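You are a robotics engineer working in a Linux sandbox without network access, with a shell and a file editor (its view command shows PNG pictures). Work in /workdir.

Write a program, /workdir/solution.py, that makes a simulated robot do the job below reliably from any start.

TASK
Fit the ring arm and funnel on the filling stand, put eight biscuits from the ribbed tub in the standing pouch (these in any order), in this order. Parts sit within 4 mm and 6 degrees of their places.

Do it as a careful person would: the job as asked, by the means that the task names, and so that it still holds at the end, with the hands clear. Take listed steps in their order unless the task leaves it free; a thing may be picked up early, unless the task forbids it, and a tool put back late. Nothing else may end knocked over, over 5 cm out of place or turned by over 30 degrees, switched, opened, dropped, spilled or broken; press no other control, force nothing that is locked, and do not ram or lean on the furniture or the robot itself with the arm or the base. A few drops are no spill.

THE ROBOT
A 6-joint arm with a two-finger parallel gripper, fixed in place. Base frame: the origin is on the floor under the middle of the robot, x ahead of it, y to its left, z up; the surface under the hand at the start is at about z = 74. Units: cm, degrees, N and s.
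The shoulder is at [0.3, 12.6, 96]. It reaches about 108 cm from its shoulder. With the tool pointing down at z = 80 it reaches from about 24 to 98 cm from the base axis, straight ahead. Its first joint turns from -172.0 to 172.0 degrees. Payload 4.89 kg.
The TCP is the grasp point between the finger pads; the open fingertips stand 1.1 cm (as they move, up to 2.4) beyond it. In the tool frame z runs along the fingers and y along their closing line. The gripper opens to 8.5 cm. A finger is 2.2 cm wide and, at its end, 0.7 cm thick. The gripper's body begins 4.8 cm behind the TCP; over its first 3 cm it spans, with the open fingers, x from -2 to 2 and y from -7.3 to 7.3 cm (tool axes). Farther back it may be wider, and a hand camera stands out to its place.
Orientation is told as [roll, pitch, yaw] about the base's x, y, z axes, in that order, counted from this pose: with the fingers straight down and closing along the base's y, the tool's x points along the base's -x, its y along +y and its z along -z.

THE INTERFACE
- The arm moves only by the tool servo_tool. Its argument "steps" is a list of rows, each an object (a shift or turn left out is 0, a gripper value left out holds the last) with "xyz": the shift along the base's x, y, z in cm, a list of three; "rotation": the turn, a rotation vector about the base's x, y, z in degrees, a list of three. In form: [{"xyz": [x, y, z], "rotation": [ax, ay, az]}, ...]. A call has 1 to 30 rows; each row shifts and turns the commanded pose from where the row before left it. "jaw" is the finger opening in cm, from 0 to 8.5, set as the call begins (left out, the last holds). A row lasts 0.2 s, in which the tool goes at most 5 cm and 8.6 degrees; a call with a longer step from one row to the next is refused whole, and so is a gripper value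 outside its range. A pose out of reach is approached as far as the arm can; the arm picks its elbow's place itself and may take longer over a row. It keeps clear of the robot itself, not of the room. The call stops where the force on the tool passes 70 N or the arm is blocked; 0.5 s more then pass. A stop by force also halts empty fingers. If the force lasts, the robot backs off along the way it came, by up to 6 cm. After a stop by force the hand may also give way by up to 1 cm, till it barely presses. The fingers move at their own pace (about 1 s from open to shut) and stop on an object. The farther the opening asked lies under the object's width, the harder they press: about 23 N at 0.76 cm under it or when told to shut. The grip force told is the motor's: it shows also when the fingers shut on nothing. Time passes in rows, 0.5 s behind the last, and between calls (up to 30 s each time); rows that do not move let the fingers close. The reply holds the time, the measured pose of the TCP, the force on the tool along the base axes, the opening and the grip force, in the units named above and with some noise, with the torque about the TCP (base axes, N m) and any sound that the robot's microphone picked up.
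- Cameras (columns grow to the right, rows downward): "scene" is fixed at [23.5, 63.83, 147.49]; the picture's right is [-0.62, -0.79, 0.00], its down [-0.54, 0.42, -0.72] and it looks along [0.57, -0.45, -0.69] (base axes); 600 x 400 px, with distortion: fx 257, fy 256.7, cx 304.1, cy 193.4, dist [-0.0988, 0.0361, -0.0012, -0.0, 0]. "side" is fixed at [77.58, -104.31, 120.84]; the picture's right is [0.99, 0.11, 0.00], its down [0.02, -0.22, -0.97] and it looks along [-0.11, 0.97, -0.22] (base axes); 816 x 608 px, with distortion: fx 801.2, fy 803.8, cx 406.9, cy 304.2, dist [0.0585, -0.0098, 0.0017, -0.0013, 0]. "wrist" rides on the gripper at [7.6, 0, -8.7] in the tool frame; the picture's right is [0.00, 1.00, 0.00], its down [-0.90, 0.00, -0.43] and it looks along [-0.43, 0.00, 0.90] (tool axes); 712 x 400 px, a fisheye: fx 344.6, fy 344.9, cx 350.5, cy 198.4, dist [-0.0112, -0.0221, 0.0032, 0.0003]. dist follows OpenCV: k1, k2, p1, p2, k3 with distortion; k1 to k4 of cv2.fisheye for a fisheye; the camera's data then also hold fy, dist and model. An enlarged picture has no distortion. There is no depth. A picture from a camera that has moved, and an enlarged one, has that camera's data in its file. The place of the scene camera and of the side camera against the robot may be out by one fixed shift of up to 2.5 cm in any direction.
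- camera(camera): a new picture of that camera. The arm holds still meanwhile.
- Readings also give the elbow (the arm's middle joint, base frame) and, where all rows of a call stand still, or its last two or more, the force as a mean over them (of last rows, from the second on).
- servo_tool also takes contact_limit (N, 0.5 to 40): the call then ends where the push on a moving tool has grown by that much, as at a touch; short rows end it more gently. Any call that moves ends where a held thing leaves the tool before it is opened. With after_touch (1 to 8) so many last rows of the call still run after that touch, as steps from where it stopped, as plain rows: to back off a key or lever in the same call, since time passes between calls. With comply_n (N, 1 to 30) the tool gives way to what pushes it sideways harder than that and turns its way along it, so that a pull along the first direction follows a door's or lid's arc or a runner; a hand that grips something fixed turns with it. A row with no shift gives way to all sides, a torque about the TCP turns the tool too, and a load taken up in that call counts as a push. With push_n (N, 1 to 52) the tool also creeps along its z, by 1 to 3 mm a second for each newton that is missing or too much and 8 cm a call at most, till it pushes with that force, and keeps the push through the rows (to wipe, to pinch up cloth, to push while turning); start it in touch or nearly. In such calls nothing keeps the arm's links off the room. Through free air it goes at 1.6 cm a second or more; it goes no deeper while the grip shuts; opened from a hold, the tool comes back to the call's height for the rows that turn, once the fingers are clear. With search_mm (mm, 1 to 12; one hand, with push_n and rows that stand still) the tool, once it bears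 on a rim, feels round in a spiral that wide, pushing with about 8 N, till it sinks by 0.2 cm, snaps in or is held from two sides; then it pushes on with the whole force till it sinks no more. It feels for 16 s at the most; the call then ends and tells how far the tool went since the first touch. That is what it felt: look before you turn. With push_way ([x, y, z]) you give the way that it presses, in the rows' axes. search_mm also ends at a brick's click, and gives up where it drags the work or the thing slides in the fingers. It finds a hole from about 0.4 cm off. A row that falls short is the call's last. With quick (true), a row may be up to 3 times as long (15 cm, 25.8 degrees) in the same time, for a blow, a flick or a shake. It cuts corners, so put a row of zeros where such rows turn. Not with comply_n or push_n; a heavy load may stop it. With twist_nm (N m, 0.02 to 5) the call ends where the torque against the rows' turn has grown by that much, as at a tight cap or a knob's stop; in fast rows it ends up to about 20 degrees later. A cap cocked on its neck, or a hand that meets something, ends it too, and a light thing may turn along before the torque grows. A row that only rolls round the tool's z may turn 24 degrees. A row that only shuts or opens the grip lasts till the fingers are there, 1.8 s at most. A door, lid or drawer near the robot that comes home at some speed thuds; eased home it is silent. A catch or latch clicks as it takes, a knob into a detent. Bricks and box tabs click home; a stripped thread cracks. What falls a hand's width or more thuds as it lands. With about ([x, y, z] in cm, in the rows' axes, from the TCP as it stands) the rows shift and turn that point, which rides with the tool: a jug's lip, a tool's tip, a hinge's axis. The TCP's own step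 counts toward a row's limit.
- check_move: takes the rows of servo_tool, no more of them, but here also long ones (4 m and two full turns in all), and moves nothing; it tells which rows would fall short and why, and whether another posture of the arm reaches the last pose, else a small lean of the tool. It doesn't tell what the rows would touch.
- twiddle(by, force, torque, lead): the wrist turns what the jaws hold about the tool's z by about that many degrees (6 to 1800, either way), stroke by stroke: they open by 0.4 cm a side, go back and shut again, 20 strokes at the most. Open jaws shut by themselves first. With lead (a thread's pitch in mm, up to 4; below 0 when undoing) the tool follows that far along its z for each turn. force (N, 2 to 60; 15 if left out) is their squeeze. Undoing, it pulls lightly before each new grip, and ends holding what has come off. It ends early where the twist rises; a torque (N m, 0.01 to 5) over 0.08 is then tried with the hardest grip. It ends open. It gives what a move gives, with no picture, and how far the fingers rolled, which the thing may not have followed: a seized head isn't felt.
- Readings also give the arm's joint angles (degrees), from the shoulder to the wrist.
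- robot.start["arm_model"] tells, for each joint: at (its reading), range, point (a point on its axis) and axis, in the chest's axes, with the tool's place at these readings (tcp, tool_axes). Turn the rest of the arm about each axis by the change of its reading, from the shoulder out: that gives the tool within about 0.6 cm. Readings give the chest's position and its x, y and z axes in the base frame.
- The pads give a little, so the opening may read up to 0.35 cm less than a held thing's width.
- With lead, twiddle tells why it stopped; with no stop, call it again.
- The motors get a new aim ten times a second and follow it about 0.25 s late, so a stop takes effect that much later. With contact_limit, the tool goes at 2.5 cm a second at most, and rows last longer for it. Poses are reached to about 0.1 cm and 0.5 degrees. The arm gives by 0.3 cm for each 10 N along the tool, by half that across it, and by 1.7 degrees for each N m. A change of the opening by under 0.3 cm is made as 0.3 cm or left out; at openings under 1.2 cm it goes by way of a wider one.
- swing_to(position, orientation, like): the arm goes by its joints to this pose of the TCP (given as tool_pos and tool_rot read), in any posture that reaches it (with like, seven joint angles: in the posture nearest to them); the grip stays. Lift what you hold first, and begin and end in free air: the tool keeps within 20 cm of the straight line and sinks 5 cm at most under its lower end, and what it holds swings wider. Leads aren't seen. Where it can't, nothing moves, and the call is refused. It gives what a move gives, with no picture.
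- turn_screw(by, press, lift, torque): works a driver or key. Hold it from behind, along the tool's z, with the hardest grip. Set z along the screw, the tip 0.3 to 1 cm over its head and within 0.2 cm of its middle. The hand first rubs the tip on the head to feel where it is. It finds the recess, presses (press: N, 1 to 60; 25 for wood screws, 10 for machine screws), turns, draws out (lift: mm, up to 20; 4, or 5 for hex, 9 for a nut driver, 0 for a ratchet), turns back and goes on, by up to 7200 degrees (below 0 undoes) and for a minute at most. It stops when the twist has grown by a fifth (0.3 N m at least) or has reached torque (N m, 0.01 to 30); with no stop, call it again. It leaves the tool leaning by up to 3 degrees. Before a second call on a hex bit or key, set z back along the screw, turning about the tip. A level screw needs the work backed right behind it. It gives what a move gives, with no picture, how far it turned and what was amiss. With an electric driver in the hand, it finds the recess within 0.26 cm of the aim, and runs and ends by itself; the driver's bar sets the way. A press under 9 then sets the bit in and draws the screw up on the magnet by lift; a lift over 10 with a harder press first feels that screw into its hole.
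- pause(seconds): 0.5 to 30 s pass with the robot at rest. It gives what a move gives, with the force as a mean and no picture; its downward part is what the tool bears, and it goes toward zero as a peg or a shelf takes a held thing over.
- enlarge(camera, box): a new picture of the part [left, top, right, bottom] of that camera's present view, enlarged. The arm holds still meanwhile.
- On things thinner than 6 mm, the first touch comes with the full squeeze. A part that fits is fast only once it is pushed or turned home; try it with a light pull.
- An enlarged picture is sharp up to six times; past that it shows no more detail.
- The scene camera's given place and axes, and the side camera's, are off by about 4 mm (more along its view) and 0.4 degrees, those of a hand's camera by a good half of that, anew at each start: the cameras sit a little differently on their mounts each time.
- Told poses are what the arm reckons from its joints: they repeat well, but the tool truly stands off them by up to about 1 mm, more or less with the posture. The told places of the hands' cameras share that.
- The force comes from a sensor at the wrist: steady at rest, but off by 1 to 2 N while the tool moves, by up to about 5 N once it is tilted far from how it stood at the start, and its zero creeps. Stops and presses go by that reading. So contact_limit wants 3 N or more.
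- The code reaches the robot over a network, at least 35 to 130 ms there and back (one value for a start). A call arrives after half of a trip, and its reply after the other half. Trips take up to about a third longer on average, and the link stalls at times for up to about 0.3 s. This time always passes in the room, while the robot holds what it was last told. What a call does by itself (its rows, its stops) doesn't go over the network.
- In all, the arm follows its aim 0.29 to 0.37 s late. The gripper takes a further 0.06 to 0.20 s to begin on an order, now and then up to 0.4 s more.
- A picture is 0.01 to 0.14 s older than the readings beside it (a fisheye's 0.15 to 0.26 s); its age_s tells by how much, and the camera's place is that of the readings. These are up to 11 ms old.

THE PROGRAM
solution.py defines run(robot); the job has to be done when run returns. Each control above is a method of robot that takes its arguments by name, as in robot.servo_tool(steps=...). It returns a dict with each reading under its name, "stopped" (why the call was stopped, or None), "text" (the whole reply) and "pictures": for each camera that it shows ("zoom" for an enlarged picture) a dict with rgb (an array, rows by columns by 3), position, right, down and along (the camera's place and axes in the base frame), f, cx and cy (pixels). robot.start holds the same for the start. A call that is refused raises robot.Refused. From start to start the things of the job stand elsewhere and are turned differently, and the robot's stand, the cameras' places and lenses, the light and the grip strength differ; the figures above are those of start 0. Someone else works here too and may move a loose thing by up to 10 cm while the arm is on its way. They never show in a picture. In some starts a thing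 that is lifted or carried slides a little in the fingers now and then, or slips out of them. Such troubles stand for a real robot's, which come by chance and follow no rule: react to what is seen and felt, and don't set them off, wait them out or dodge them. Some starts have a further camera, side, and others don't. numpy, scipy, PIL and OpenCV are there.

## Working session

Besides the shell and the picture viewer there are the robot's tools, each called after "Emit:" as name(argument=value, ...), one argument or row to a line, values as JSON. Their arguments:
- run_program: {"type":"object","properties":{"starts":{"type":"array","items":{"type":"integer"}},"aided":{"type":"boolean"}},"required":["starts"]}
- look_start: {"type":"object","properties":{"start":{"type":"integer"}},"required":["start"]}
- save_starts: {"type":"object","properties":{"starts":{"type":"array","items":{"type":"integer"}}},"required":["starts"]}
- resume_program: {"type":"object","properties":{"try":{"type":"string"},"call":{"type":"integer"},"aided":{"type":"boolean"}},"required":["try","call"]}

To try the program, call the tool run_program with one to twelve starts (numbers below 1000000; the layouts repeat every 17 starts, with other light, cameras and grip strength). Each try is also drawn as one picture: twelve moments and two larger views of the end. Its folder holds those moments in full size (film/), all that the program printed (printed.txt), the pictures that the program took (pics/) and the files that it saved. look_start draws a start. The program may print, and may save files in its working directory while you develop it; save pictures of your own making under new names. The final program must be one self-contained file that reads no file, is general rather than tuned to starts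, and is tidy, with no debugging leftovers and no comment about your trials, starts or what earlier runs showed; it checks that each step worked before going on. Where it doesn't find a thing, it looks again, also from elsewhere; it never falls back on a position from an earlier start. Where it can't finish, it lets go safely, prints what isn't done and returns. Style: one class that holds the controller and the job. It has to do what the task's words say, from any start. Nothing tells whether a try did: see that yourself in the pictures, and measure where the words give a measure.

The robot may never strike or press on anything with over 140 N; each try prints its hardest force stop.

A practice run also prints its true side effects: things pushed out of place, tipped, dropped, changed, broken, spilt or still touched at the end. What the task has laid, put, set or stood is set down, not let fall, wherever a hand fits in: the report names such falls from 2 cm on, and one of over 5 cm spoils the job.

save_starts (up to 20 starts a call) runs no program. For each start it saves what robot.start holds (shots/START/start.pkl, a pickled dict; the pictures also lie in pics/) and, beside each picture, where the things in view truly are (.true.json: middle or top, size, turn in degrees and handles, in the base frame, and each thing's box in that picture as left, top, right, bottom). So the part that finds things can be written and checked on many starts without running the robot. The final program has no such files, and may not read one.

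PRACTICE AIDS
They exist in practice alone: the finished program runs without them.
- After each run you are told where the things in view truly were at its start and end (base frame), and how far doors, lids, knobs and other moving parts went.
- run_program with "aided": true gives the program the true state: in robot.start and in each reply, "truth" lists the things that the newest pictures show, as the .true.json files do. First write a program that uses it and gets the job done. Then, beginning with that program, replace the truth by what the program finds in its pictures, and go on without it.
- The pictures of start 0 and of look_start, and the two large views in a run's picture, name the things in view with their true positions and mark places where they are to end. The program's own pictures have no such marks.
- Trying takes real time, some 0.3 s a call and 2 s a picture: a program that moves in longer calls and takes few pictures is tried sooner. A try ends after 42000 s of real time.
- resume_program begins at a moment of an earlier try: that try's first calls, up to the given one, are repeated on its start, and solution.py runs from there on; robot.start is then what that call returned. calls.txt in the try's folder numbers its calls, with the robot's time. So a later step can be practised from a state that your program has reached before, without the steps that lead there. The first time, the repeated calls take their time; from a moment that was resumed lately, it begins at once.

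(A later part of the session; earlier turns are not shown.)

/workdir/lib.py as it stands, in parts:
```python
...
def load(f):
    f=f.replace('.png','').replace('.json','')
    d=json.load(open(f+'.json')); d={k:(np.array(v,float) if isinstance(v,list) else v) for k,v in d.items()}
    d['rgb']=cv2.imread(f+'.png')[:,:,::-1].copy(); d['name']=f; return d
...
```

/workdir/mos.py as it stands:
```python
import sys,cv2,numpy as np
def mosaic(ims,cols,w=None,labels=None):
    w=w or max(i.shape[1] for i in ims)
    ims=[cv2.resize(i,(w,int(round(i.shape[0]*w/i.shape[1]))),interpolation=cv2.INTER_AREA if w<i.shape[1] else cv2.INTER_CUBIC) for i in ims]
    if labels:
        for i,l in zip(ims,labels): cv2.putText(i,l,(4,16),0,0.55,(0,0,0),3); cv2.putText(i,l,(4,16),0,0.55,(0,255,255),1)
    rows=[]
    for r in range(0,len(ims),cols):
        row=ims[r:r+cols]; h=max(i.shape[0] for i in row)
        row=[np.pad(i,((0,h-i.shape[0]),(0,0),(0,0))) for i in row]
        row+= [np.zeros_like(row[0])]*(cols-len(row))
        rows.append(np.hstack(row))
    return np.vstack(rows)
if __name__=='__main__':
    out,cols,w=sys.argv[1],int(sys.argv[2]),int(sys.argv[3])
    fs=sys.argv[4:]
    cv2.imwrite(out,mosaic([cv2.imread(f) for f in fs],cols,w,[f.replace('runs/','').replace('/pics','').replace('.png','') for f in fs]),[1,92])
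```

Emit:
run_program(
  starts=[17,18,19,20],
  aided=true,
)

```text
start 17: the program ran to its end; ended at 71 s after 56 calls; force stops 0; side effects: none; picture: runs/023_start17/film.png
truly, at the start (base frame, cm): ring arm middle [45.0, 25.7, 75.9], turned 36.0 degrees; wide funnel middle [66.8, 44.3, 78.3], turned -45.0 degrees; biscuit middle [84.8, -2.7, 76.4], turned -83.0 degrees; standing pouch middle [67.9, 12.7, 82.0]; biscuit middle [81.5, -9.6, 76.3], turned -83.0 degrees; biscuit middle [76.8, -3.5, 76.4], turned -83.0 degrees; biscuit middle [85.3, -8.5, 76.3], turned -94.0 degrees; biscuit middle [77.5, -10.0, 76.3], turned -83.0 degrees; biscuit middle [73.4, -9.7, 76.3], turned -94.0 degrees; biscuit middle [80.7, -2.2, 76.3], turned -93.0 degrees; biscuit middle [72.8, -3.7, 76.3], turned -83.0 degrees
truly, at the end (base frame, cm): ring arm middle [45.0, 25.7, 75.9], turned 36.0 degrees; wide funnel middle [66.8, 44.3, 78.3], turned -45.0 degrees; biscuit middle [84.8, -2.7, 76.4], turned -83.0 degrees; standing pouch middle [67.9, 12.7, 82.0]; biscuit middle [81.5, -9.6, 76.3], turned -83.0 degrees; biscuit middle [76.8, -3.5, 76.4], turned -83.0 degrees; biscuit middle [85.3, -8.5, 76.3], turned -94.0 degrees; biscuit middle [77.5, -10.0, 76.3], turned -83.0 degrees; biscuit middle [73.4, -9.7, 76.3], turned -94.0 degrees; biscuit middle [80.7, -2.2, 76.3], turned -93.0 degrees; biscuit middle [72.8, -3.7, 76.3], turned -83.0 degrees; ring rest middle [45.1, 23.2, 75.0], turned -50.0 degrees; leaflet middle [94.8, 25.7, 87.3], turned -39.0 degrees
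truly, parts that move: light switch rocker turns from -7 (shut) to 7 (open) degrees: 7 at the start, 7 to 7 on the way, 7 at the end

start 18: the program ran to its end; ended at 71 s after 56 calls; force stops 0; side effects: none; picture: runs/023_start18/film.png
truly, at the start (base frame, cm): ring arm middle [50.4, 25.6, 76.0], turned -164.0 degrees; wide funnel middle [67.1, 43.2, 78.3], turned 83.0 degrees; biscuit middle [85.5, 2.5, 76.3], turned -37.0 degrees; standing pouch middle [75.0, 19.8, 82.0]; biscuit middle [82.4, -4.9, 76.3], turned -27.0 degrees; biscuit middle [93.2, 2.9, 76.3], turned -38.0 degrees; biscuit middle [92.0, -0.9, 76.3], turned -27.0 degrees; biscuit middle [88.1, 5.6, 76.4], turned -26.0 degrees; biscuit middle [90.1, -4.5, 76.3], turned -27.0 degrees; biscuit middle [84.4, -1.5, 76.4], turned -26.0 degrees; biscuit middle [87.6, -7.7, 76.3], turned -38.0 degrees
truly, at the end (base frame, cm): ring arm middle [50.4, 25.6, 76.0], turned -164.0 degrees; wide funnel middle [67.1, 43.2, 78.3], turned 83.0 degrees; biscuit middle [85.5, 2.5, 76.3], turned -37.0 degrees; standing pouch middle [75.0, 19.8, 82.0]; biscuit middle [82.4, -4.9, 76.3], turned -27.0 degrees; biscuit middle [93.2, 2.9, 76.3], turned -38.0 degrees; biscuit middle [92.0, -0.9, 76.3], turned -27.0 degrees; biscuit middle [88.1, 5.6, 76.4], turned -26.0 degrees; biscuit middle [90.1, -4.5, 76.3], turned -27.0 degrees; biscuit middle [84.4, -1.5, 76.4], turned -26.0 degrees; biscuit middle [87.6, -7.7, 76.3], turned -38.0 degrees; ring rest middle [54.6, 27.8, 75.0], turned -45.0 degrees; leaflet middle [103.6, 25.2, 87.3], turned -46.0 degrees
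truly, parts that move: light switch rocker turns from -7 (shut) to 7 (open) degrees: 7 at the start, 7 to 7 on the way, 7 at the end

start 19: the program ran to its end; ended at 66 s after 56 calls; force stops 0; side effects: none; picture: runs/023_start19/film.png
truly, at the start (base frame, cm): ring arm middle [40.7, 34.3, 75.9], turned -129.0 degrees; wide funnel middle [63.1, 43.6, 78.3], turned 98.0 degrees; biscuit middle [79.4, 0.1, 76.3], turned -41.0 degrees; standing pouch middle [64.3, 16.3, 82.0]; biscuit middle [73.2, -10.2, 76.3], turned -41.0 degrees; biscuit middle [70.4, -3.8, 76.4], turned -29.0 degrees; biscuit middle [74.5, 3.1, 76.4], turned -29.0 degrees; biscuit middle [75.9, -7.1, 76.3], turned -30.0 degrees; biscuit middle [71.7, 0.1, 76.3], turned -40.0 degrees; biscuit middle [68.2, -7.1, 76.3], turned -30.0 degrees; biscuit middle [78.0, -3.6, 76.3], turned -30.0 degrees; ring rest middle [44.7, 31.1, 75.0], turned -39.0 degrees
truly, at the end (base frame, cm): ring arm middle [40.7, 34.3, 75.9], turned -129.0 degrees; wide funnel middle [63.1, 43.6, 78.3], turned 98.0 degrees; biscuit middle [79.4, 0.1, 76.3], turned -41.0 degrees; standing pouch middle [64.3, 16.3, 82.0]; biscuit middle [73.2, -10.2, 76.3], turned -41.0 degrees; biscuit middle [70.4, -3.8, 76.4], turned -29.0 degrees; biscuit middle [74.5, 3.1, 76.4], turned -29.0 degrees; biscuit middle [75.9, -7.1, 76.3], turned -30.0 degrees; biscuit middle [71.7, 0.1, 76.3], turned -40.0 degrees; biscuit middle [68.2, -7.1, 76.3], turned -30.0 degrees; biscuit middle [78.0, -3.6, 76.3], turned -30.0 degrees; ring rest middle [44.7, 31.1, 75.0], turned -39.0 degrees; leaflet middle [94.3, 26.0, 87.3], turned -48.0 degrees
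truly, parts that move: light switch rocker turns from -7 (shut) to 7 (open) degrees: 7 at the start, 7 to 7 on the way, 7 at the end

start 20: the program ran to its end; ended at 68 s after 56 calls; force stops 0; side effects: none; picture: runs/023_start20/film.png
truly, at the start (base frame, cm): ring arm middle [46.0, 17.3, 75.8], turned 14.0 degrees; wide funnel middle [70.1, 35.6, 78.3], turned -157.0 degrees; biscuit middle [80.2, -12.0, 76.4], turned -21.0 degrees; standing pouch middle [71.4, 9.2, 82.0]; biscuit middle [80.9, -8.0, 76.3], turned -32.0 degrees; biscuit middle [87.8, -10.8, 76.3], turned -21.0 degrees; biscuit middle [84.0, -17.9, 76.3], turned -32.0 degrees; biscuit middle [88.6, -6.9, 76.3], turned -32.0 degrees; biscuit middle [86.2, -14.5, 76.3], turned -21.0 degrees; biscuit middle [83.3, -4.6, 76.4], turned -21.0 degrees; biscuit middle [78.6, -15.6, 76.3], turned -21.0 degrees; ring rest middle [51.9, 16.6, 75.0], turned -40.0 degrees
truly, at the end (base frame, cm): ring arm middle [46.0, 17.3, 75.8], turned 14.0 degrees; wide funnel middle [70.1, 35.6, 78.3], turned -157.0 degrees; biscuit middle [80.2, -12.0, 76.4], turned -21.0 degrees; standing pouch middle [71.4, 9.2, 82.0]; biscuit middle [80.9, -8.0, 76.3], turned -32.0 degrees; biscuit middle [87.8, -10.8, 76.3], turned -21.0 degrees; biscuit middle [84.0, -17.9, 76.3], turned -32.0 degrees; biscuit middle [88.6, -6.9, 76.3], turned -32.0 degrees; biscuit middle [86.2, -14.5, 76.3], turned -21.0 degrees; biscuit middle [83.3, -4.6, 76.4], turned -21.0 degrees; biscuit middle [78.6, -15.6, 76.3], turned -21.0 degrees; ring rest middle [51.9, 16.6, 75.0], turned -40.0 degrees; leaflet middle [101.5, 19.9, 87.3], turned -49.0 degrees
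truly, parts that move: light switch rocker turns from -7 (shut) to 7 (open) degrees: 7 at the start, 7 to 7 on the way, 7 at the end
```

```bash
cd /workdir; ls runs | tail -5; ls runs/023*/ runs/023*/pics
```

```text
022_start4
023_start17
023_start18
023_start19
023_start20
runs/023_start17/:
calls.txt
film
film.png
log.json
pics
printed.txt
solution.py

runs/023_start17/pics:
000_scene.json
000_scene.png
000_side.json
000_side.png
000_wrist.json
000_wrist.png
003_wrist.json
003_wrist.png
006_wrist.json
006_wrist.png
011_zoom.json
011_zoom.png
015_zoom.json
015_zoom.png
018_zoom.json
018_zoom.png
022_zoom.json
022_zoom.png
027_zoom.json
027_zoom.png
031_zoom.json
031_zoom.png
034_zoom.json
034_zoom.png
041_zoom.json
041_zoom.png
044_zoom.json
044_zoom.png
051_zoom.json
051_zoom.png
056_zoom.json
056_zoom.png
064_zoom.json
064_zoom.png
067_wrist.json
067_wrist.png

runs/023_start18/:
calls.txt
film
film.png
log.json
pics
printed.txt
solution.py

runs/023_start18/pics:
000_scene.json
000_scene.png
000_side.json
000_side.png
000_wrist.json
000_wrist.png
003_wrist.json
003_wrist.png
007_wrist.json
007_wrist.png
012_zoom.json
012_zoom.png
016_zoom.json
016_zoom.png
019_zoom.json
019_zoom.png
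023_zoom.json
023_zoom.png
028_zoom.json
028_zoom.png
031_zoom.json
031_zoom.png
035_zoom.json
035_zoom.png
041_zoom.json
041_zoom.png
044_zoom.json
044_zoom.png
052_zoom.json
052_zoom.png
057_zoom.json
057_zoom.png
064_zoom.json
064_zoom.png
067_wrist.json
067_wrist.png

runs/023_start19/:
calls.txt
film
film.png
log.json
pics
printed.txt
solution.py

runs/023_start19/pics:
000_scene.json
000_scene.png
000_side.json
000_side.png
000_wrist.json
000_wrist.png
003_wrist.json
003_wrist.png
007_wrist.json
007_wrist.png
012_zoom.json
012_zoom.png
016_zoom.json
016_zoom.png
019_zoom.json
019_zoom.png
023_zoom.json
023_zoom.png
028_zoom.json
028_zoom.png
031_zoom.json
031_zoom.png
035_zoom.json
035_zoom.png
041_zoom.json
041_zoom.png
044_zoom.json
044_zoom.png
052_zoom.json
052_zoom.png
056_zoom.json
056_zoom.png
063_zoom.json
063_zoom.png
067_wrist.json
067_wrist.png

runs/023_start20/:
calls.txt
film
film.png
log.json
pics
printed.txt
solution.py

runs/023_start20/pics:
000_scene.json
000_scene.png
000_side.json
000_side.png
000_wrist.json
000_wrist.png
003_wrist.json
003_wrist.png
007_wrist.json
007_wrist.png
012_zoom.json
012_zoom.png
015_zoom.json
015_zoom.png
019_zoom.json
019_zoom.png
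023_zoom.json
023_zoom.png
028_zoom.json
028_zoom.png
031_zoom.json
031_zoom.png
035_zoom.json
035_zoom.png
041_zoom.json
041_zoom.png
044_zoom.json
044_zoom.png
052_zoom.json
052_zoom.png
057_zoom.json
057_zoom.png
064_zoom.json
064_zoom.png
067_wrist.json
067_wrist.png
```

```bash
cd /workdir; cat runs/023*/printed.txt; python3 mos.py v/a.jpg 5 380 $(ls runs/023_start18/pics/*.png | grep -v 000_)
```

```text
(no output)
```

View /workdir/v/a.jpg

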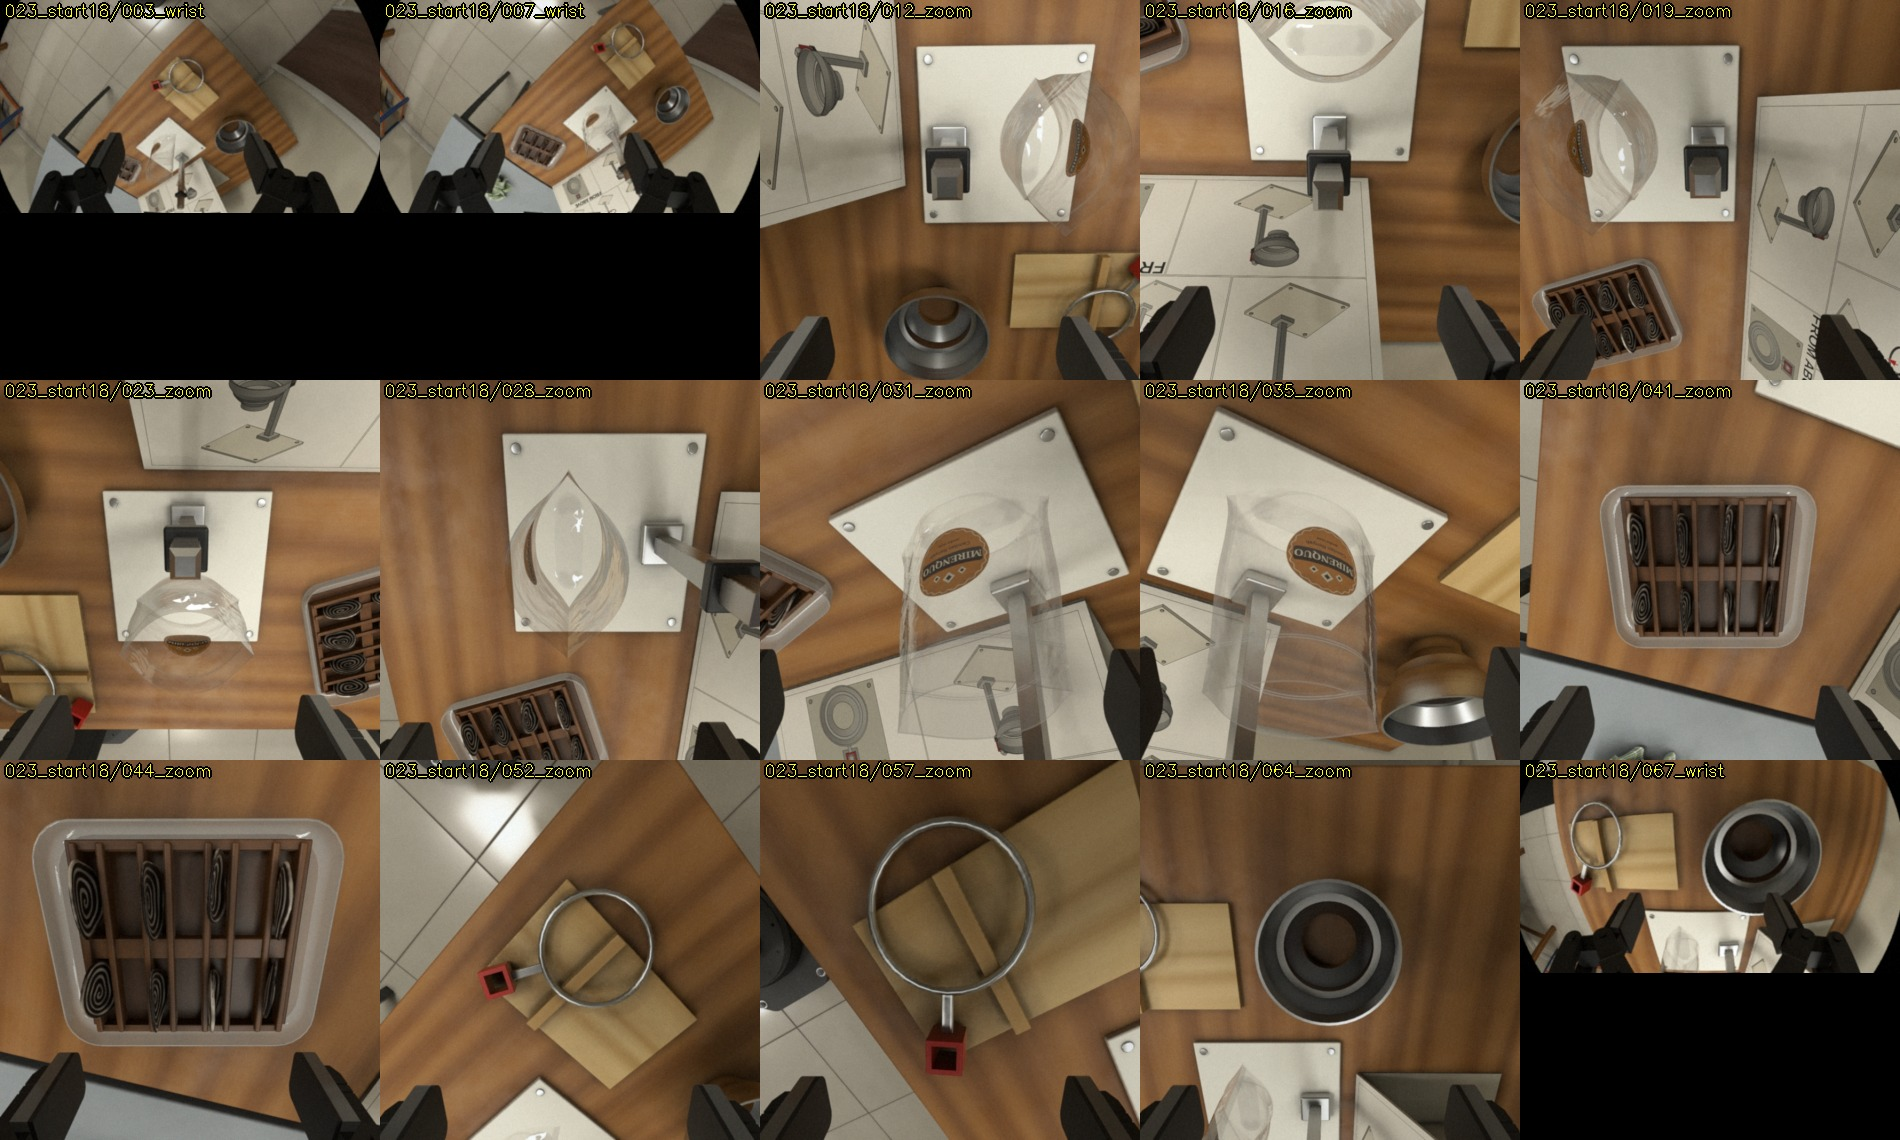

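```bash
cd /workdir; ls runs/017_start4/pics/*.png | xargs -n1 basename | tr '\n' ' '; echo; python3 - <<'E'
from lib import *
import glob
for r in ('017','020','021','022'):
  for f in sorted(glob.glob(f'runs/{r}_start4/pics/*.json')):
    if 'true' in f: continue
    d=json.load(open(f)); p=np.array(d['position'])
    if 40<p[0]<100 and abs(p[1])<90 and p[2]<125 and (r in('017','022') or p[2]>93): print(r,f[-15:-5],p.round(0),np.round(d['along'],1),end=' | ')
E
```

```text
000_scene.png 000_side.png 000_wrist.png 005_zoom.png 007_zoom.png 008_wrist.png 010_zoom.png 013_zoom.png 016_zoom.png 019_zoom.png 055_zoom.png 057_zoom.png 058_wrist.png 063_zoom.png 066_zoom.png 069_zoom.png 072_zoom.png 085_wrist.png 086_zoom.png 
017 /008_wrist [ 60.   8. 103.] [ 0.3 -0.3 -0.9] | 017 s/019_zoom [ 53.  -3. 111.] [ 0.4  0.  -0.9] | 017 /058_wrist [ 51.  -1. 102.] [ 0.3 -0.3 -0.9] | 017 s/072_zoom [ 68.  23. 111.] [-0.2  0.4 -0.9] | 017 /085_wrist [ 69.  21. 107.] [-0.2  0.4 -0.9] | 020 s/073_zoom [ 68.  23. 111.] [-0.2  0.4 -0.9] | 020 /084_wrist [ 58.  44. 100.] [ 0.2 -0.4 -0.9] | 020 /085_wrist [ 58.  44. 100.] [ 0.2 -0.4 -0.9] | 020 /116_wrist [ 58.  44. 100.] [ 0.2 -0.4 -0.9] | 020 /117_wrist [ 58.  44. 100.] [ 0.2 -0.4 -0.9] | 020 /147_wrist [ 58.  44. 100.] [ 0.2 -0.4 -0.9] | 020 /148_wrist [ 58.  44. 100.] [ 0.2 -0.4 -0.9] | 020 /177_wrist [ 58.  44. 100.] [ 0.2 -0.4 -0.9] | 021 /179_wrist [ 58.  44. 100.] [ 0.2 -0.4 -0.9] | 021 /182_wrist [ 58.  44. 100.] [ 0.2 -0.4 -0.9] | 021 /202_wrist [ 58.  44. 100.] [ 0.2 -0.4 -0.9] | 021 /203_wrist [ 58.  44. 100.] [ 0.2 -0.4 -0.9] | 021 /224_wrist [ 58.  44. 100.] [ 0.2 -0.4 -0.9] | 021 /225_wrist [ 58.  44. 100.] [ 0.2 -0.4 -0.9] | 021 /245_wrist [ 58.  44. 100.] [ 0.2 -0.4 -0.9] | 021 /246_wrist [ 58.  44. 100.] [ 0.2 -0.4 -0.9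] | 021 /266_wrist [ 58.  44. 100.] [ 0.2 -0.4 -0.9] | 021 /267_wrist [ 58.  44. 100.] [ 0.2 -0.4 -0.9] | 021 /284_wrist [61. 20. 99.] [ 0.4  0.2 -0.9] | 021 /287_wrist [ 61.  20. 102.] [ 0.4  0.2 -0.9] | 021 /294_wrist [ 61.  20. 111.] [ 0.4  0.2 -0.9] | 022 /289_wrist [ 61.  20. 102.] [ 0.4  0.2 -0.9] | 022 /297_wrist [ 61.  21. 109.] [ 0.4  0.2 -0.9] | 022 /298_wrist [ 61.  21. 109.] [ 0.4  0.2 -0.9] | 022 /302_wrist [50. 19. 86.] [ 0.8  0.4 -0.4] | 022 /305_wrist [51. 19. 88.] [ 0.8  0.4 -0.4] | 022 /317_wrist [49. 25. 90.] [ 0.6 -0.6 -0.4] | 
```

```bash
cd /workdir; python3 - <<'E'
import cv2,numpy as np
F=['017_start4/pics/072_zoom','020_start4/pics/084_wrist','021_start4/pics/266_wrist','023_start18/pics/031_zoom']
rows=[[],[]]
for f in F:
    im=cv2.imread('runs/'+f+'.png')
    if im.shape[0]==400: im=im[:,156:556]
    im=cv2.resize(im,(480,480),interpolation=cv2.INTER_AREA if im.shape[0]>480 else cv2.INTER_CUBIC)
    g=cv2.GaussianBlur(im.astype(np.float32),(0,0),1); g=np.log((g[...,0]+5)/(g[...,2]+5))
    rows[0].append(im); rows[1].append(cv2.cvtColor(np.clip((g+1.4)*180,0,255).astype(np.uint8),cv2.COLOR_GRAY2BGR))
cv2.imwrite('v/a.jpg',np.vstack([np.hstack(r) for r in rows]))
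E
```

```text
(no output)
```

View /workdir/v/a.jpg

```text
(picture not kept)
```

Emit:
run_program(
  starts=[22,23,24,25,26,27,28,29],
  aided=true,
)

```text
start 22: the program ran to its end; ended at 72 s after 56 calls; force stops 0; side effects: none; picture: runs/024_start22/film.png
truly, at the start (base frame, cm): ring arm middle [41.6, 30.8, 75.8], turned 37.0 degrees; wide funnel middle [65.7, 44.7, 78.3], turned -168.0 degrees; biscuit middle [68.8, -5.8, 76.4], turned -48.0 degrees; standing pouch middle [64.3, 16.3, 82.0]; biscuit middle [72.9, -10.8, 76.3], turned -49.0 degrees; biscuit middle [76.0, -8.2, 76.3], turned -49.0 degrees; biscuit middle [74.9, -0.7, 76.4], turned -48.0 degrees; biscuit middle [69.4, -12.8, 76.3], turned -60.0 degrees; biscuit middle [78.6, -5.1, 76.3], turned -60.0 degrees; biscuit middle [71.2, -2.6, 76.3], turned -59.0 degrees; biscuit middle [65.6, -8.2, 76.3], turned -49.0 degrees
truly, at the end (base frame, cm): ring arm middle [41.6, 30.8, 75.8], turned 37.0 degrees; wide funnel middle [65.7, 44.7, 78.3], turned -168.0 degrees; biscuit middle [68.8, -5.8, 76.4], turned -48.0 degrees; standing pouch middle [64.3, 16.3, 82.0]; biscuit middle [72.9, -10.8, 76.3], turned -49.0 degrees; biscuit middle [76.0, -8.2, 76.3], turned -49.0 degrees; biscuit middle [74.9, -0.7, 76.4], turned -48.0 degrees; biscuit middle [69.4, -12.8, 76.3], turned -60.0 degrees; biscuit middle [78.6, -5.1, 76.3], turned -60.0 degrees; biscuit middle [71.2, -2.6, 76.3], turned -59.0 degrees; biscuit middle [65.6, -8.2, 76.3], turned -49.0 degrees; ring rest middle [44.0, 24.2, 75.0], turned -45.0 degrees; leaflet middle [91.8, 21.4, 87.3], turned -53.0 degrees
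truly, parts that move: light switch rocker turns from -7 (shut) to 7 (open) degrees: 7 at the start, 7 to 7 on the way, 7 at the end

start 23: the program ran to its end; ended at 75 s after 56 calls; force stops 0; side effects: none; picture: runs/024_start23/film.png
truly, at the start (base frame, cm): ring arm middle [46.1, 22.5, 76.0], turned 153.0 degrees; wide funnel middle [55.1, 40.2, 78.3], turned -45.0 degrees; biscuit middle [65.3, -11.8, 76.3], turned -43.0 degrees; standing pouch middle [60.8, 12.7, 82.0]; biscuit middle [69.6, -16.0, 76.3], turned -54.0 degrees; biscuit middle [77.9, -7.4, 76.3], turned -54.0 degrees; biscuit middle [68.2, -9.1, 76.4], turned -43.0 degrees; biscuit middle [70.4, -5.6, 76.3], turned -54.0 degrees; biscuit middle [73.8, -3.3, 76.4], turned -43.0 degrees; biscuit middle [75.7, -10.7, 76.3], turned -43.0 degrees; biscuit middle [72.9, -13.6, 76.3], turned -43.0 degrees; light switch rocker middle [62.5, 69.6, 124.3], turned to 7.0 degrees (shut -7.0, open 7.0)
truly, at the end (base frame, cm): ring arm middle [46.1, 22.5, 76.0], turned 153.0 degrees; wide funnel middle [58.1, 31.6, 78.3], turned -44.0 degrees; biscuit middle [65.3, -11.8, 76.3], turned -43.0 degrees; standing pouch middle [60.8, 12.7, 82.0]; biscuit middle [69.6, -16.0, 76.3], turned -54.0 degrees; biscuit middle [77.9, -7.4, 76.3], turned -54.0 degrees; biscuit middle [68.2, -9.1, 76.4], turned -43.0 degrees; biscuit middle [70.4, -5.6, 76.3], turned -54.0 degrees; biscuit middle [73.8, -3.3, 76.4], turned -43.0 degrees; biscuit middle [75.7, -10.7, 76.3], turned -43.0 degrees; biscuit middle [72.9, -13.6, 76.3], turned -43.0 degrees; ring rest middle [42.8, 21.8, 75.0], turned -23.0 degrees; leaflet middle [90.2, 23.5, 87.3], turned -42.0 degrees
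truly, parts that move: light switch rocker turns from -7 (shut) to 7 (open) degrees: 7 at the start, 7 to 7 on the way, 7 at the end
MOVED funnel2 {'name': 'wide funnel', 'centre': [55.1, 40.2, 78.3], 'size': [12.8, 12.8, 8.6], 'yaw': -45.0, 'tilt': 0, 'foot_top_z': [74.0, 82.6]} {'name': 'wide funnel', 'centre': [58.1, 31.6, 78.3], 'size': [12.8, 12.8, 8.6], 'yaw': -44.0, 'tilt': 0, 'foot_top_z': [74.0, 82.6]}

start 24: the program ran to its end; ended at 68 s after 56 calls; force stops 0; side effects: none; picture: runs/024_start24/film.png
truly, at the start (base frame, cm): ring arm middle [37.6, 16.6, 76.5], turned -11.0 degrees; wide funnel middle [58.9, 35.8, 78.3], turned -59.0 degrees; biscuit middle [71.6, -2.8, 76.4], turned -49.0 degrees; standing pouch middle [60.8, 12.7, 82.0]; biscuit middle [78.8, -5.3, 76.3], turned -50.0 degrees; biscuit middle [74.1, 0.4, 76.3], turned -60.0 degrees; biscuit middle [72.1, -9.8, 76.3], turned -61.0 degrees; biscuit middle [75.7, -7.8, 76.3], turned -50.0 degrees; biscuit middle [77.8, 2.2, 76.4], turned -49.0 degrees; biscuit middle [68.4, -5.2, 76.3], turned -50.0 degrees; biscuit middle [81.4, -2.3, 76.3], turned -61.0 degrees; ring rest middle [40.2, 20.0, 75.0], turned -60.0 degrees
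truly, at the end (base frame, cm): ring arm middle [37.6, 16.6, 76.5], turned -11.0 degrees; wide funnel middle [58.9, 35.8, 78.3], turned -59.0 degrees; biscuit middle [71.6, -2.8, 76.4], turned -49.0 degrees; standing pouch middle [60.8, 12.7, 82.0]; biscuit middle [78.8, -5.3, 76.3], turned -50.0 degrees; biscuit middle [74.1, 0.4, 76.3], turned -60.0 degrees; biscuit middle [72.1, -9.8, 76.3], turned -61.0 degrees; biscuit middle [75.7, -7.8, 76.3], turned -50.0 degrees; biscuit middle [77.8, 2.2, 76.4], turned -49.0 degrees; biscuit middle [68.4, -5.2, 76.3], turned -50.0 degrees; biscuit middle [81.4, -2.3, 76.3], turned -61.0 degrees; ring rest middle [40.2, 20.0, 75.0], turned -60.0 degrees; leaflet middle [90.2, 20.0, 87.3], turned -49.0 degrees; ribbed tub middle [75.3, -3.8, 75.1], turned -51.0 degrees
truly, parts that move: light switch rocker turns from -7 (shut) to 7 (open) degrees: 7 at the start, 7 to 7 on the way, 7 at the end

start 25: the program ran to its end; ended at 67 s after 56 calls; force stops 0; side effects: none; picture: runs/024_start25/film.png
truly, at the start (base frame, cm): ring arm middle [59.8, 24.0, 76.1], turned -63.0 degrees; wide funnel middle [72.5, 39.5, 78.3], turned 153.0 degrees; biscuit middle [82.6, -1.5, 76.4], turned -54.0 degrees; standing pouch middle [78.5, 16.3, 82.0]; biscuit middle [79.2, -3.6, 76.3], turned -55.0 degrees; biscuit middle [89.2, 3.0, 76.4], turned -54.0 degrees; biscuit middle [82.5, -8.5, 76.3], turned -66.0 degrees; biscuit middle [92.4, -1.8, 76.3], turned -66.0 degrees; biscuit middle [86.2, -6.8, 76.3], turned -55.0 degrees; biscuit middle [89.6, -4.6, 76.3], turned -55.0 degrees; biscuit middle [85.4, 1.5, 76.3], turned -65.0 degrees
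truly, at the end (base frame, cm): ring arm middle [59.8, 24.0, 76.1], turned -63.0 degrees; wide funnel middle [72.5, 39.5, 78.3], turned 153.0 degrees; biscuit middle [82.6, -1.5, 76.4], turned -54.0 degrees; standing pouch middle [78.5, 16.3, 82.0]; biscuit middle [79.2, -3.6, 76.3], turned -55.0 degrees; biscuit middle [89.2, 3.0, 76.4], turned -54.0 degrees; biscuit middle [82.5, -8.5, 76.3], turned -66.0 degrees; biscuit middle [92.4, -1.8, 76.3], turned -66.0 degrees; biscuit middle [86.2, -6.8, 76.3], turned -55.0 degrees; biscuit middle [89.6, -4.6, 76.3], turned -55.0 degrees; biscuit middle [85.4, 1.5, 76.3], turned -65.0 degrees; ring rest middle [57.5, 26.7, 75.0], turned -47.0 degrees; leaflet middle [107.8, 28.2, 87.3], turned -46.0 degrees; ribbed tub middle [86.2, -2.7, 75.1], turned -56.0 degrees

start 26: the program ran to its end; ended at 71 s after 56 calls; force stops 0; side effects: none; picture: runs/024_start26/film.png
truly, at the start (base frame, cm): ring arm middle [48.1, 22.4, 75.9], turned 77.0 degrees; wide funnel middle [67.7, 45.8, 78.3], turned -106.0 degrees; biscuit middle [88.4, -1.7, 76.3], turned -46.0 degrees; standing pouch middle [67.9, 19.8, 82.0]; biscuit middle [81.0, 0.5, 76.3], turned -46.0 degrees; biscuit middle [89.8, 8.5, 76.4], turned -45.0 degrees; biscuit middle [86.3, 6.4, 76.3], turned -56.0 degrees; biscuit middle [91.4, 1.1, 76.3], turned -46.0 degrees; biscuit middle [85.0, -3.9, 76.3], turned -57.0 degrees; biscuit middle [84.0, 3.0, 76.4], turned -45.0 degrees; biscuit middle [93.8, 4.3, 76.3], turned -57.0 degrees; ring rest middle [48.0, 26.9, 75.0], turned -51.0 degrees
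truly, at the end (base frame, cm): ring arm middle [48.1, 22.4, 75.9], turned 77.0 degrees; wide funnel middle [67.7, 45.8, 78.3], turned -106.0 degrees; biscuit middle [88.4, -1.7, 76.3], turned -46.0 degrees; standing pouch middle [67.9, 19.8, 82.0]; biscuit middle [81.0, 0.5, 76.3], turned -46.0 degrees; biscuit middle [89.8, 8.5, 76.4], turned -45.0 degrees; biscuit middle [86.3, 6.4, 76.3], turned -56.0 degrees; biscuit middle [91.4, 1.1, 76.3], turned -46.0 degrees; biscuit middle [85.0, -3.9, 76.3], turned -57.0 degrees; biscuit middle [84.0, 3.0, 76.4], turned -45.0 degrees; biscuit middle [93.8, 4.3, 76.3], turned -57.0 degrees; ring rest middle [48.0, 26.9, 75.0], turned -51.0 degrees; leaflet middle [100.3, 29.6, 87.3], turned -45.0 degrees
truly, parts that move: light switch rocker turns from -7 (shut) to 7 (open) degrees: 7 at the start, 7 to 7 on the way, 7 at the end

start 27: the program ran to its end; ended at 70 s after 56 calls; force stops 0; side effects: none; picture: runs/024_start27/film.png
truly, at the start (base frame, cm): ring arm middle [47.4, 27.9, 76.4], turned -53.0 degrees; wide funnel middle [69.7, 42.9, 78.3], turned 146.0 degrees; biscuit middle [80.8, -9.8, 76.3], turned -55.0 degrees; standing pouch middle [71.4, 16.3, 82.0]; biscuit middle [87.0, -4.6, 76.3], turned -44.0 degrees; biscuit middle [85.2, 2.8, 76.4], turned -43.0 degrees; biscuit middle [79.5, -2.9, 76.4], turned -43.0 degrees; biscuit middle [89.2, -1.3, 76.3], turned -55.0 degrees; biscuit middle [81.7, 0.6, 76.3], turned -54.0 degrees; biscuit middle [76.6, -5.6, 76.3], turned -44.0 degrees; biscuit middle [84.1, -7.4, 76.3], turned -44.0 degrees
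truly, at the end (base frame, cm): ring arm middle [47.4, 27.9, 76.4], turned -53.0 degrees; wide funnel middle [69.7, 42.9, 78.3], turned 146.0 degrees; biscuit middle [80.8, -9.8, 76.3], turned -55.0 degrees; standing pouch middle [71.4, 16.3, 82.0]; biscuit middle [87.0, -4.6, 76.3], turned -44.0 degrees; biscuit middle [85.2, 2.8, 76.4], turned -43.0 degrees; biscuit middle [79.5, -2.9, 76.4], turned -43.0 degrees; biscuit middle [89.2, -1.3, 76.3], turned -55.0 degrees; biscuit middle [81.7, 0.6, 76.3], turned -54.0 degrees; biscuit middle [76.6, -5.6, 76.3], turned -44.0 degrees; biscuit middle [84.1, -7.4, 76.3], turned -44.0 degrees; ring rest middle [47.3, 27.8, 75.0], turned -53.0 degrees; leaflet middle [101.7, 25.6, 87.3], turned -48.0 degrees
truly, parts that move: light switch rocker turns from -7 (shut) to 7 (open) degrees: 7 at the start, 7 to 7 on the way, 7 at the end

start 28: the program ran to its end; ended at 73 s after 56 calls; force stops 0; side effects: none; picture: runs/024_start28/film.png
truly, at the start (base frame, cm): ring arm middle [50.3, 33.8, 76.4], turned -13.0 degrees; wide funnel middle [65.3, 50.9, 78.3], turned -144.0 degrees; biscuit middle [83.8, 9.1, 76.3], turned -69.0 degrees; standing pouch middle [71.4, 23.3, 82.0]; biscuit middle [87.7, 10.4, 76.4], turned -59.0 degrees; biscuit middle [84.0, 0.8, 76.3], turned -59.0 degrees; biscuit middle [90.6, 5.3, 76.3], turned -70.0 degrees; biscuit middle [77.3, 4.6, 76.3], turned -59.0 degrees; biscuit middle [80.2, -0.6, 76.3], turned -70.0 degrees; biscuit middle [87.5, 2.8, 76.3], turned -59.0 degrees; biscuit middle [80.8, 6.4, 76.4], turned -59.0 degrees; ring rest middle [50.3, 33.6, 75.0], turned -13.0 degrees
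truly, at the end (base frame, cm): ring arm middle [50.3, 33.8, 76.4], turned -13.0 degrees; wide funnel middle [65.3, 50.9, 78.3], turned -144.0 degrees; biscuit middle [83.8, 9.1, 76.3], turned -69.0 degrees; standing pouch middle [71.4, 23.3, 82.0]; biscuit middle [87.7, 10.4, 76.4], turned -59.0 degrees; biscuit middle [84.0, 0.8, 76.3], turned -59.0 degrees; biscuit middle [90.6, 5.3, 76.3], turned -70.0 degrees; biscuit middle [77.3, 4.6, 76.3], turned -59.0 degrees; biscuit middle [80.2, -0.6, 76.3], turned -70.0 degrees; biscuit middle [87.5, 2.8, 76.3], turned -59.0 degrees; biscuit middle [80.8, 6.4, 76.4], turned -59.0 degrees; ring rest middle [50.3, 33.6, 75.0], turned -13.0 degrees; leaflet middle [97.0, 32.0, 87.3], turned -46.0 degrees
truly, parts that move: light switch rocker turns from -7 (shut) to 7 (open) degrees: 7 at the start, 7 to 7 on the way, 7 at the end

start 29: the program ran to its end; ended at 71 s after 56 calls; force stops 0; side effects: none; picture: runs/024_start29/film.png
truly, at the start (base frame, cm): ring arm middle [48.3, 25.9, 76.5], turned 94.0 degrees; wide funnel middle [66.9, 46.8, 78.3], turned 155.0 degrees; biscuit middle [84.8, 0.6, 76.4], turned -59.0 degrees; standing pouch middle [71.4, 16.3, 82.0]; biscuit middle [81.3, -1.2, 76.3], turned -59.0 degrees; biscuit middle [84.1, -6.4, 76.3], turned -70.0 degrees; biscuit middle [94.6, -0.5, 76.3], turned -70.0 degrees; biscuit middle [91.8, 4.5, 76.4], turned -59.0 degrees; biscuit middle [91.5, -3.1, 76.3], turned -59.0 degrees; biscuit middle [88.0, -5.1, 76.3], turned -59.0 degrees; biscuit middle [87.8, 3.3, 76.3], turned -70.0 degrees; ring rest middle [50.5, 24.8, 75.0], turned -47.0 degrees
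truly, at the end (base frame, cm): ring arm middle [48.3, 25.9, 76.5], turned 94.0 degrees; wide funnel middle [66.9, 46.8, 78.3], turned 155.0 degrees; biscuit middle [84.8, 0.6, 76.4], turned -59.0 degrees; standing pouch middle [71.4, 16.3, 82.0]; biscuit middle [81.3, -1.2, 76.3], turned -59.0 degrees; biscuit middle [84.1, -6.4, 76.3], turned -70.0 degrees; biscuit middle [94.6, -0.5, 76.3], turned -70.0 degrees; biscuit middle [91.8, 4.5, 76.4], turned -59.0 degrees; biscuit middle [91.5, -3.1, 76.3], turned -59.0 degrees; biscuit middle [88.0, -5.1, 76.3], turned -59.0 degrees; biscuit middle [87.8, 3.3, 76.3], turned -70.0 degrees; ring rest middle [50.5, 24.8, 75.0], turned -47.0 degrees; leaflet middle [98.2, 26.7, 87.3], turned -42.0 degrees
truly, parts that move: light switch rocker turns from -7 (shut) to 7 (open) degrees: 7 at the start, 7 to 7 on the way, 7 at the end
```

```bash
cd /workdir; grep . runs/024*/printed.txt | cut -c1-420; python3 mos.py v/a.jpg 6 320 $(for d in runs/023* runs/024*; do ls $d/pics/*zoom.png | sed -n 6p; done)
```

```text
runs/024_start23/printed.txt:MOVED funnel2 {'name': 'wide funnel', 'centre': [55.1, 40.2, 78.3], 'size': [12.8, 12.8, 8.6], 'yaw': -45.0, 'tilt': 0, 'foot_top_z': [74.0, 82.6]} {'name': 'wide funnel', 'centre': [58.1, 31.6, 78.3], 'size': [12.8, 12.8, 8.6], 'yaw': -44.0, 'tilt': 0, 'foot_top_z': [74.0, 82.6]}
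```

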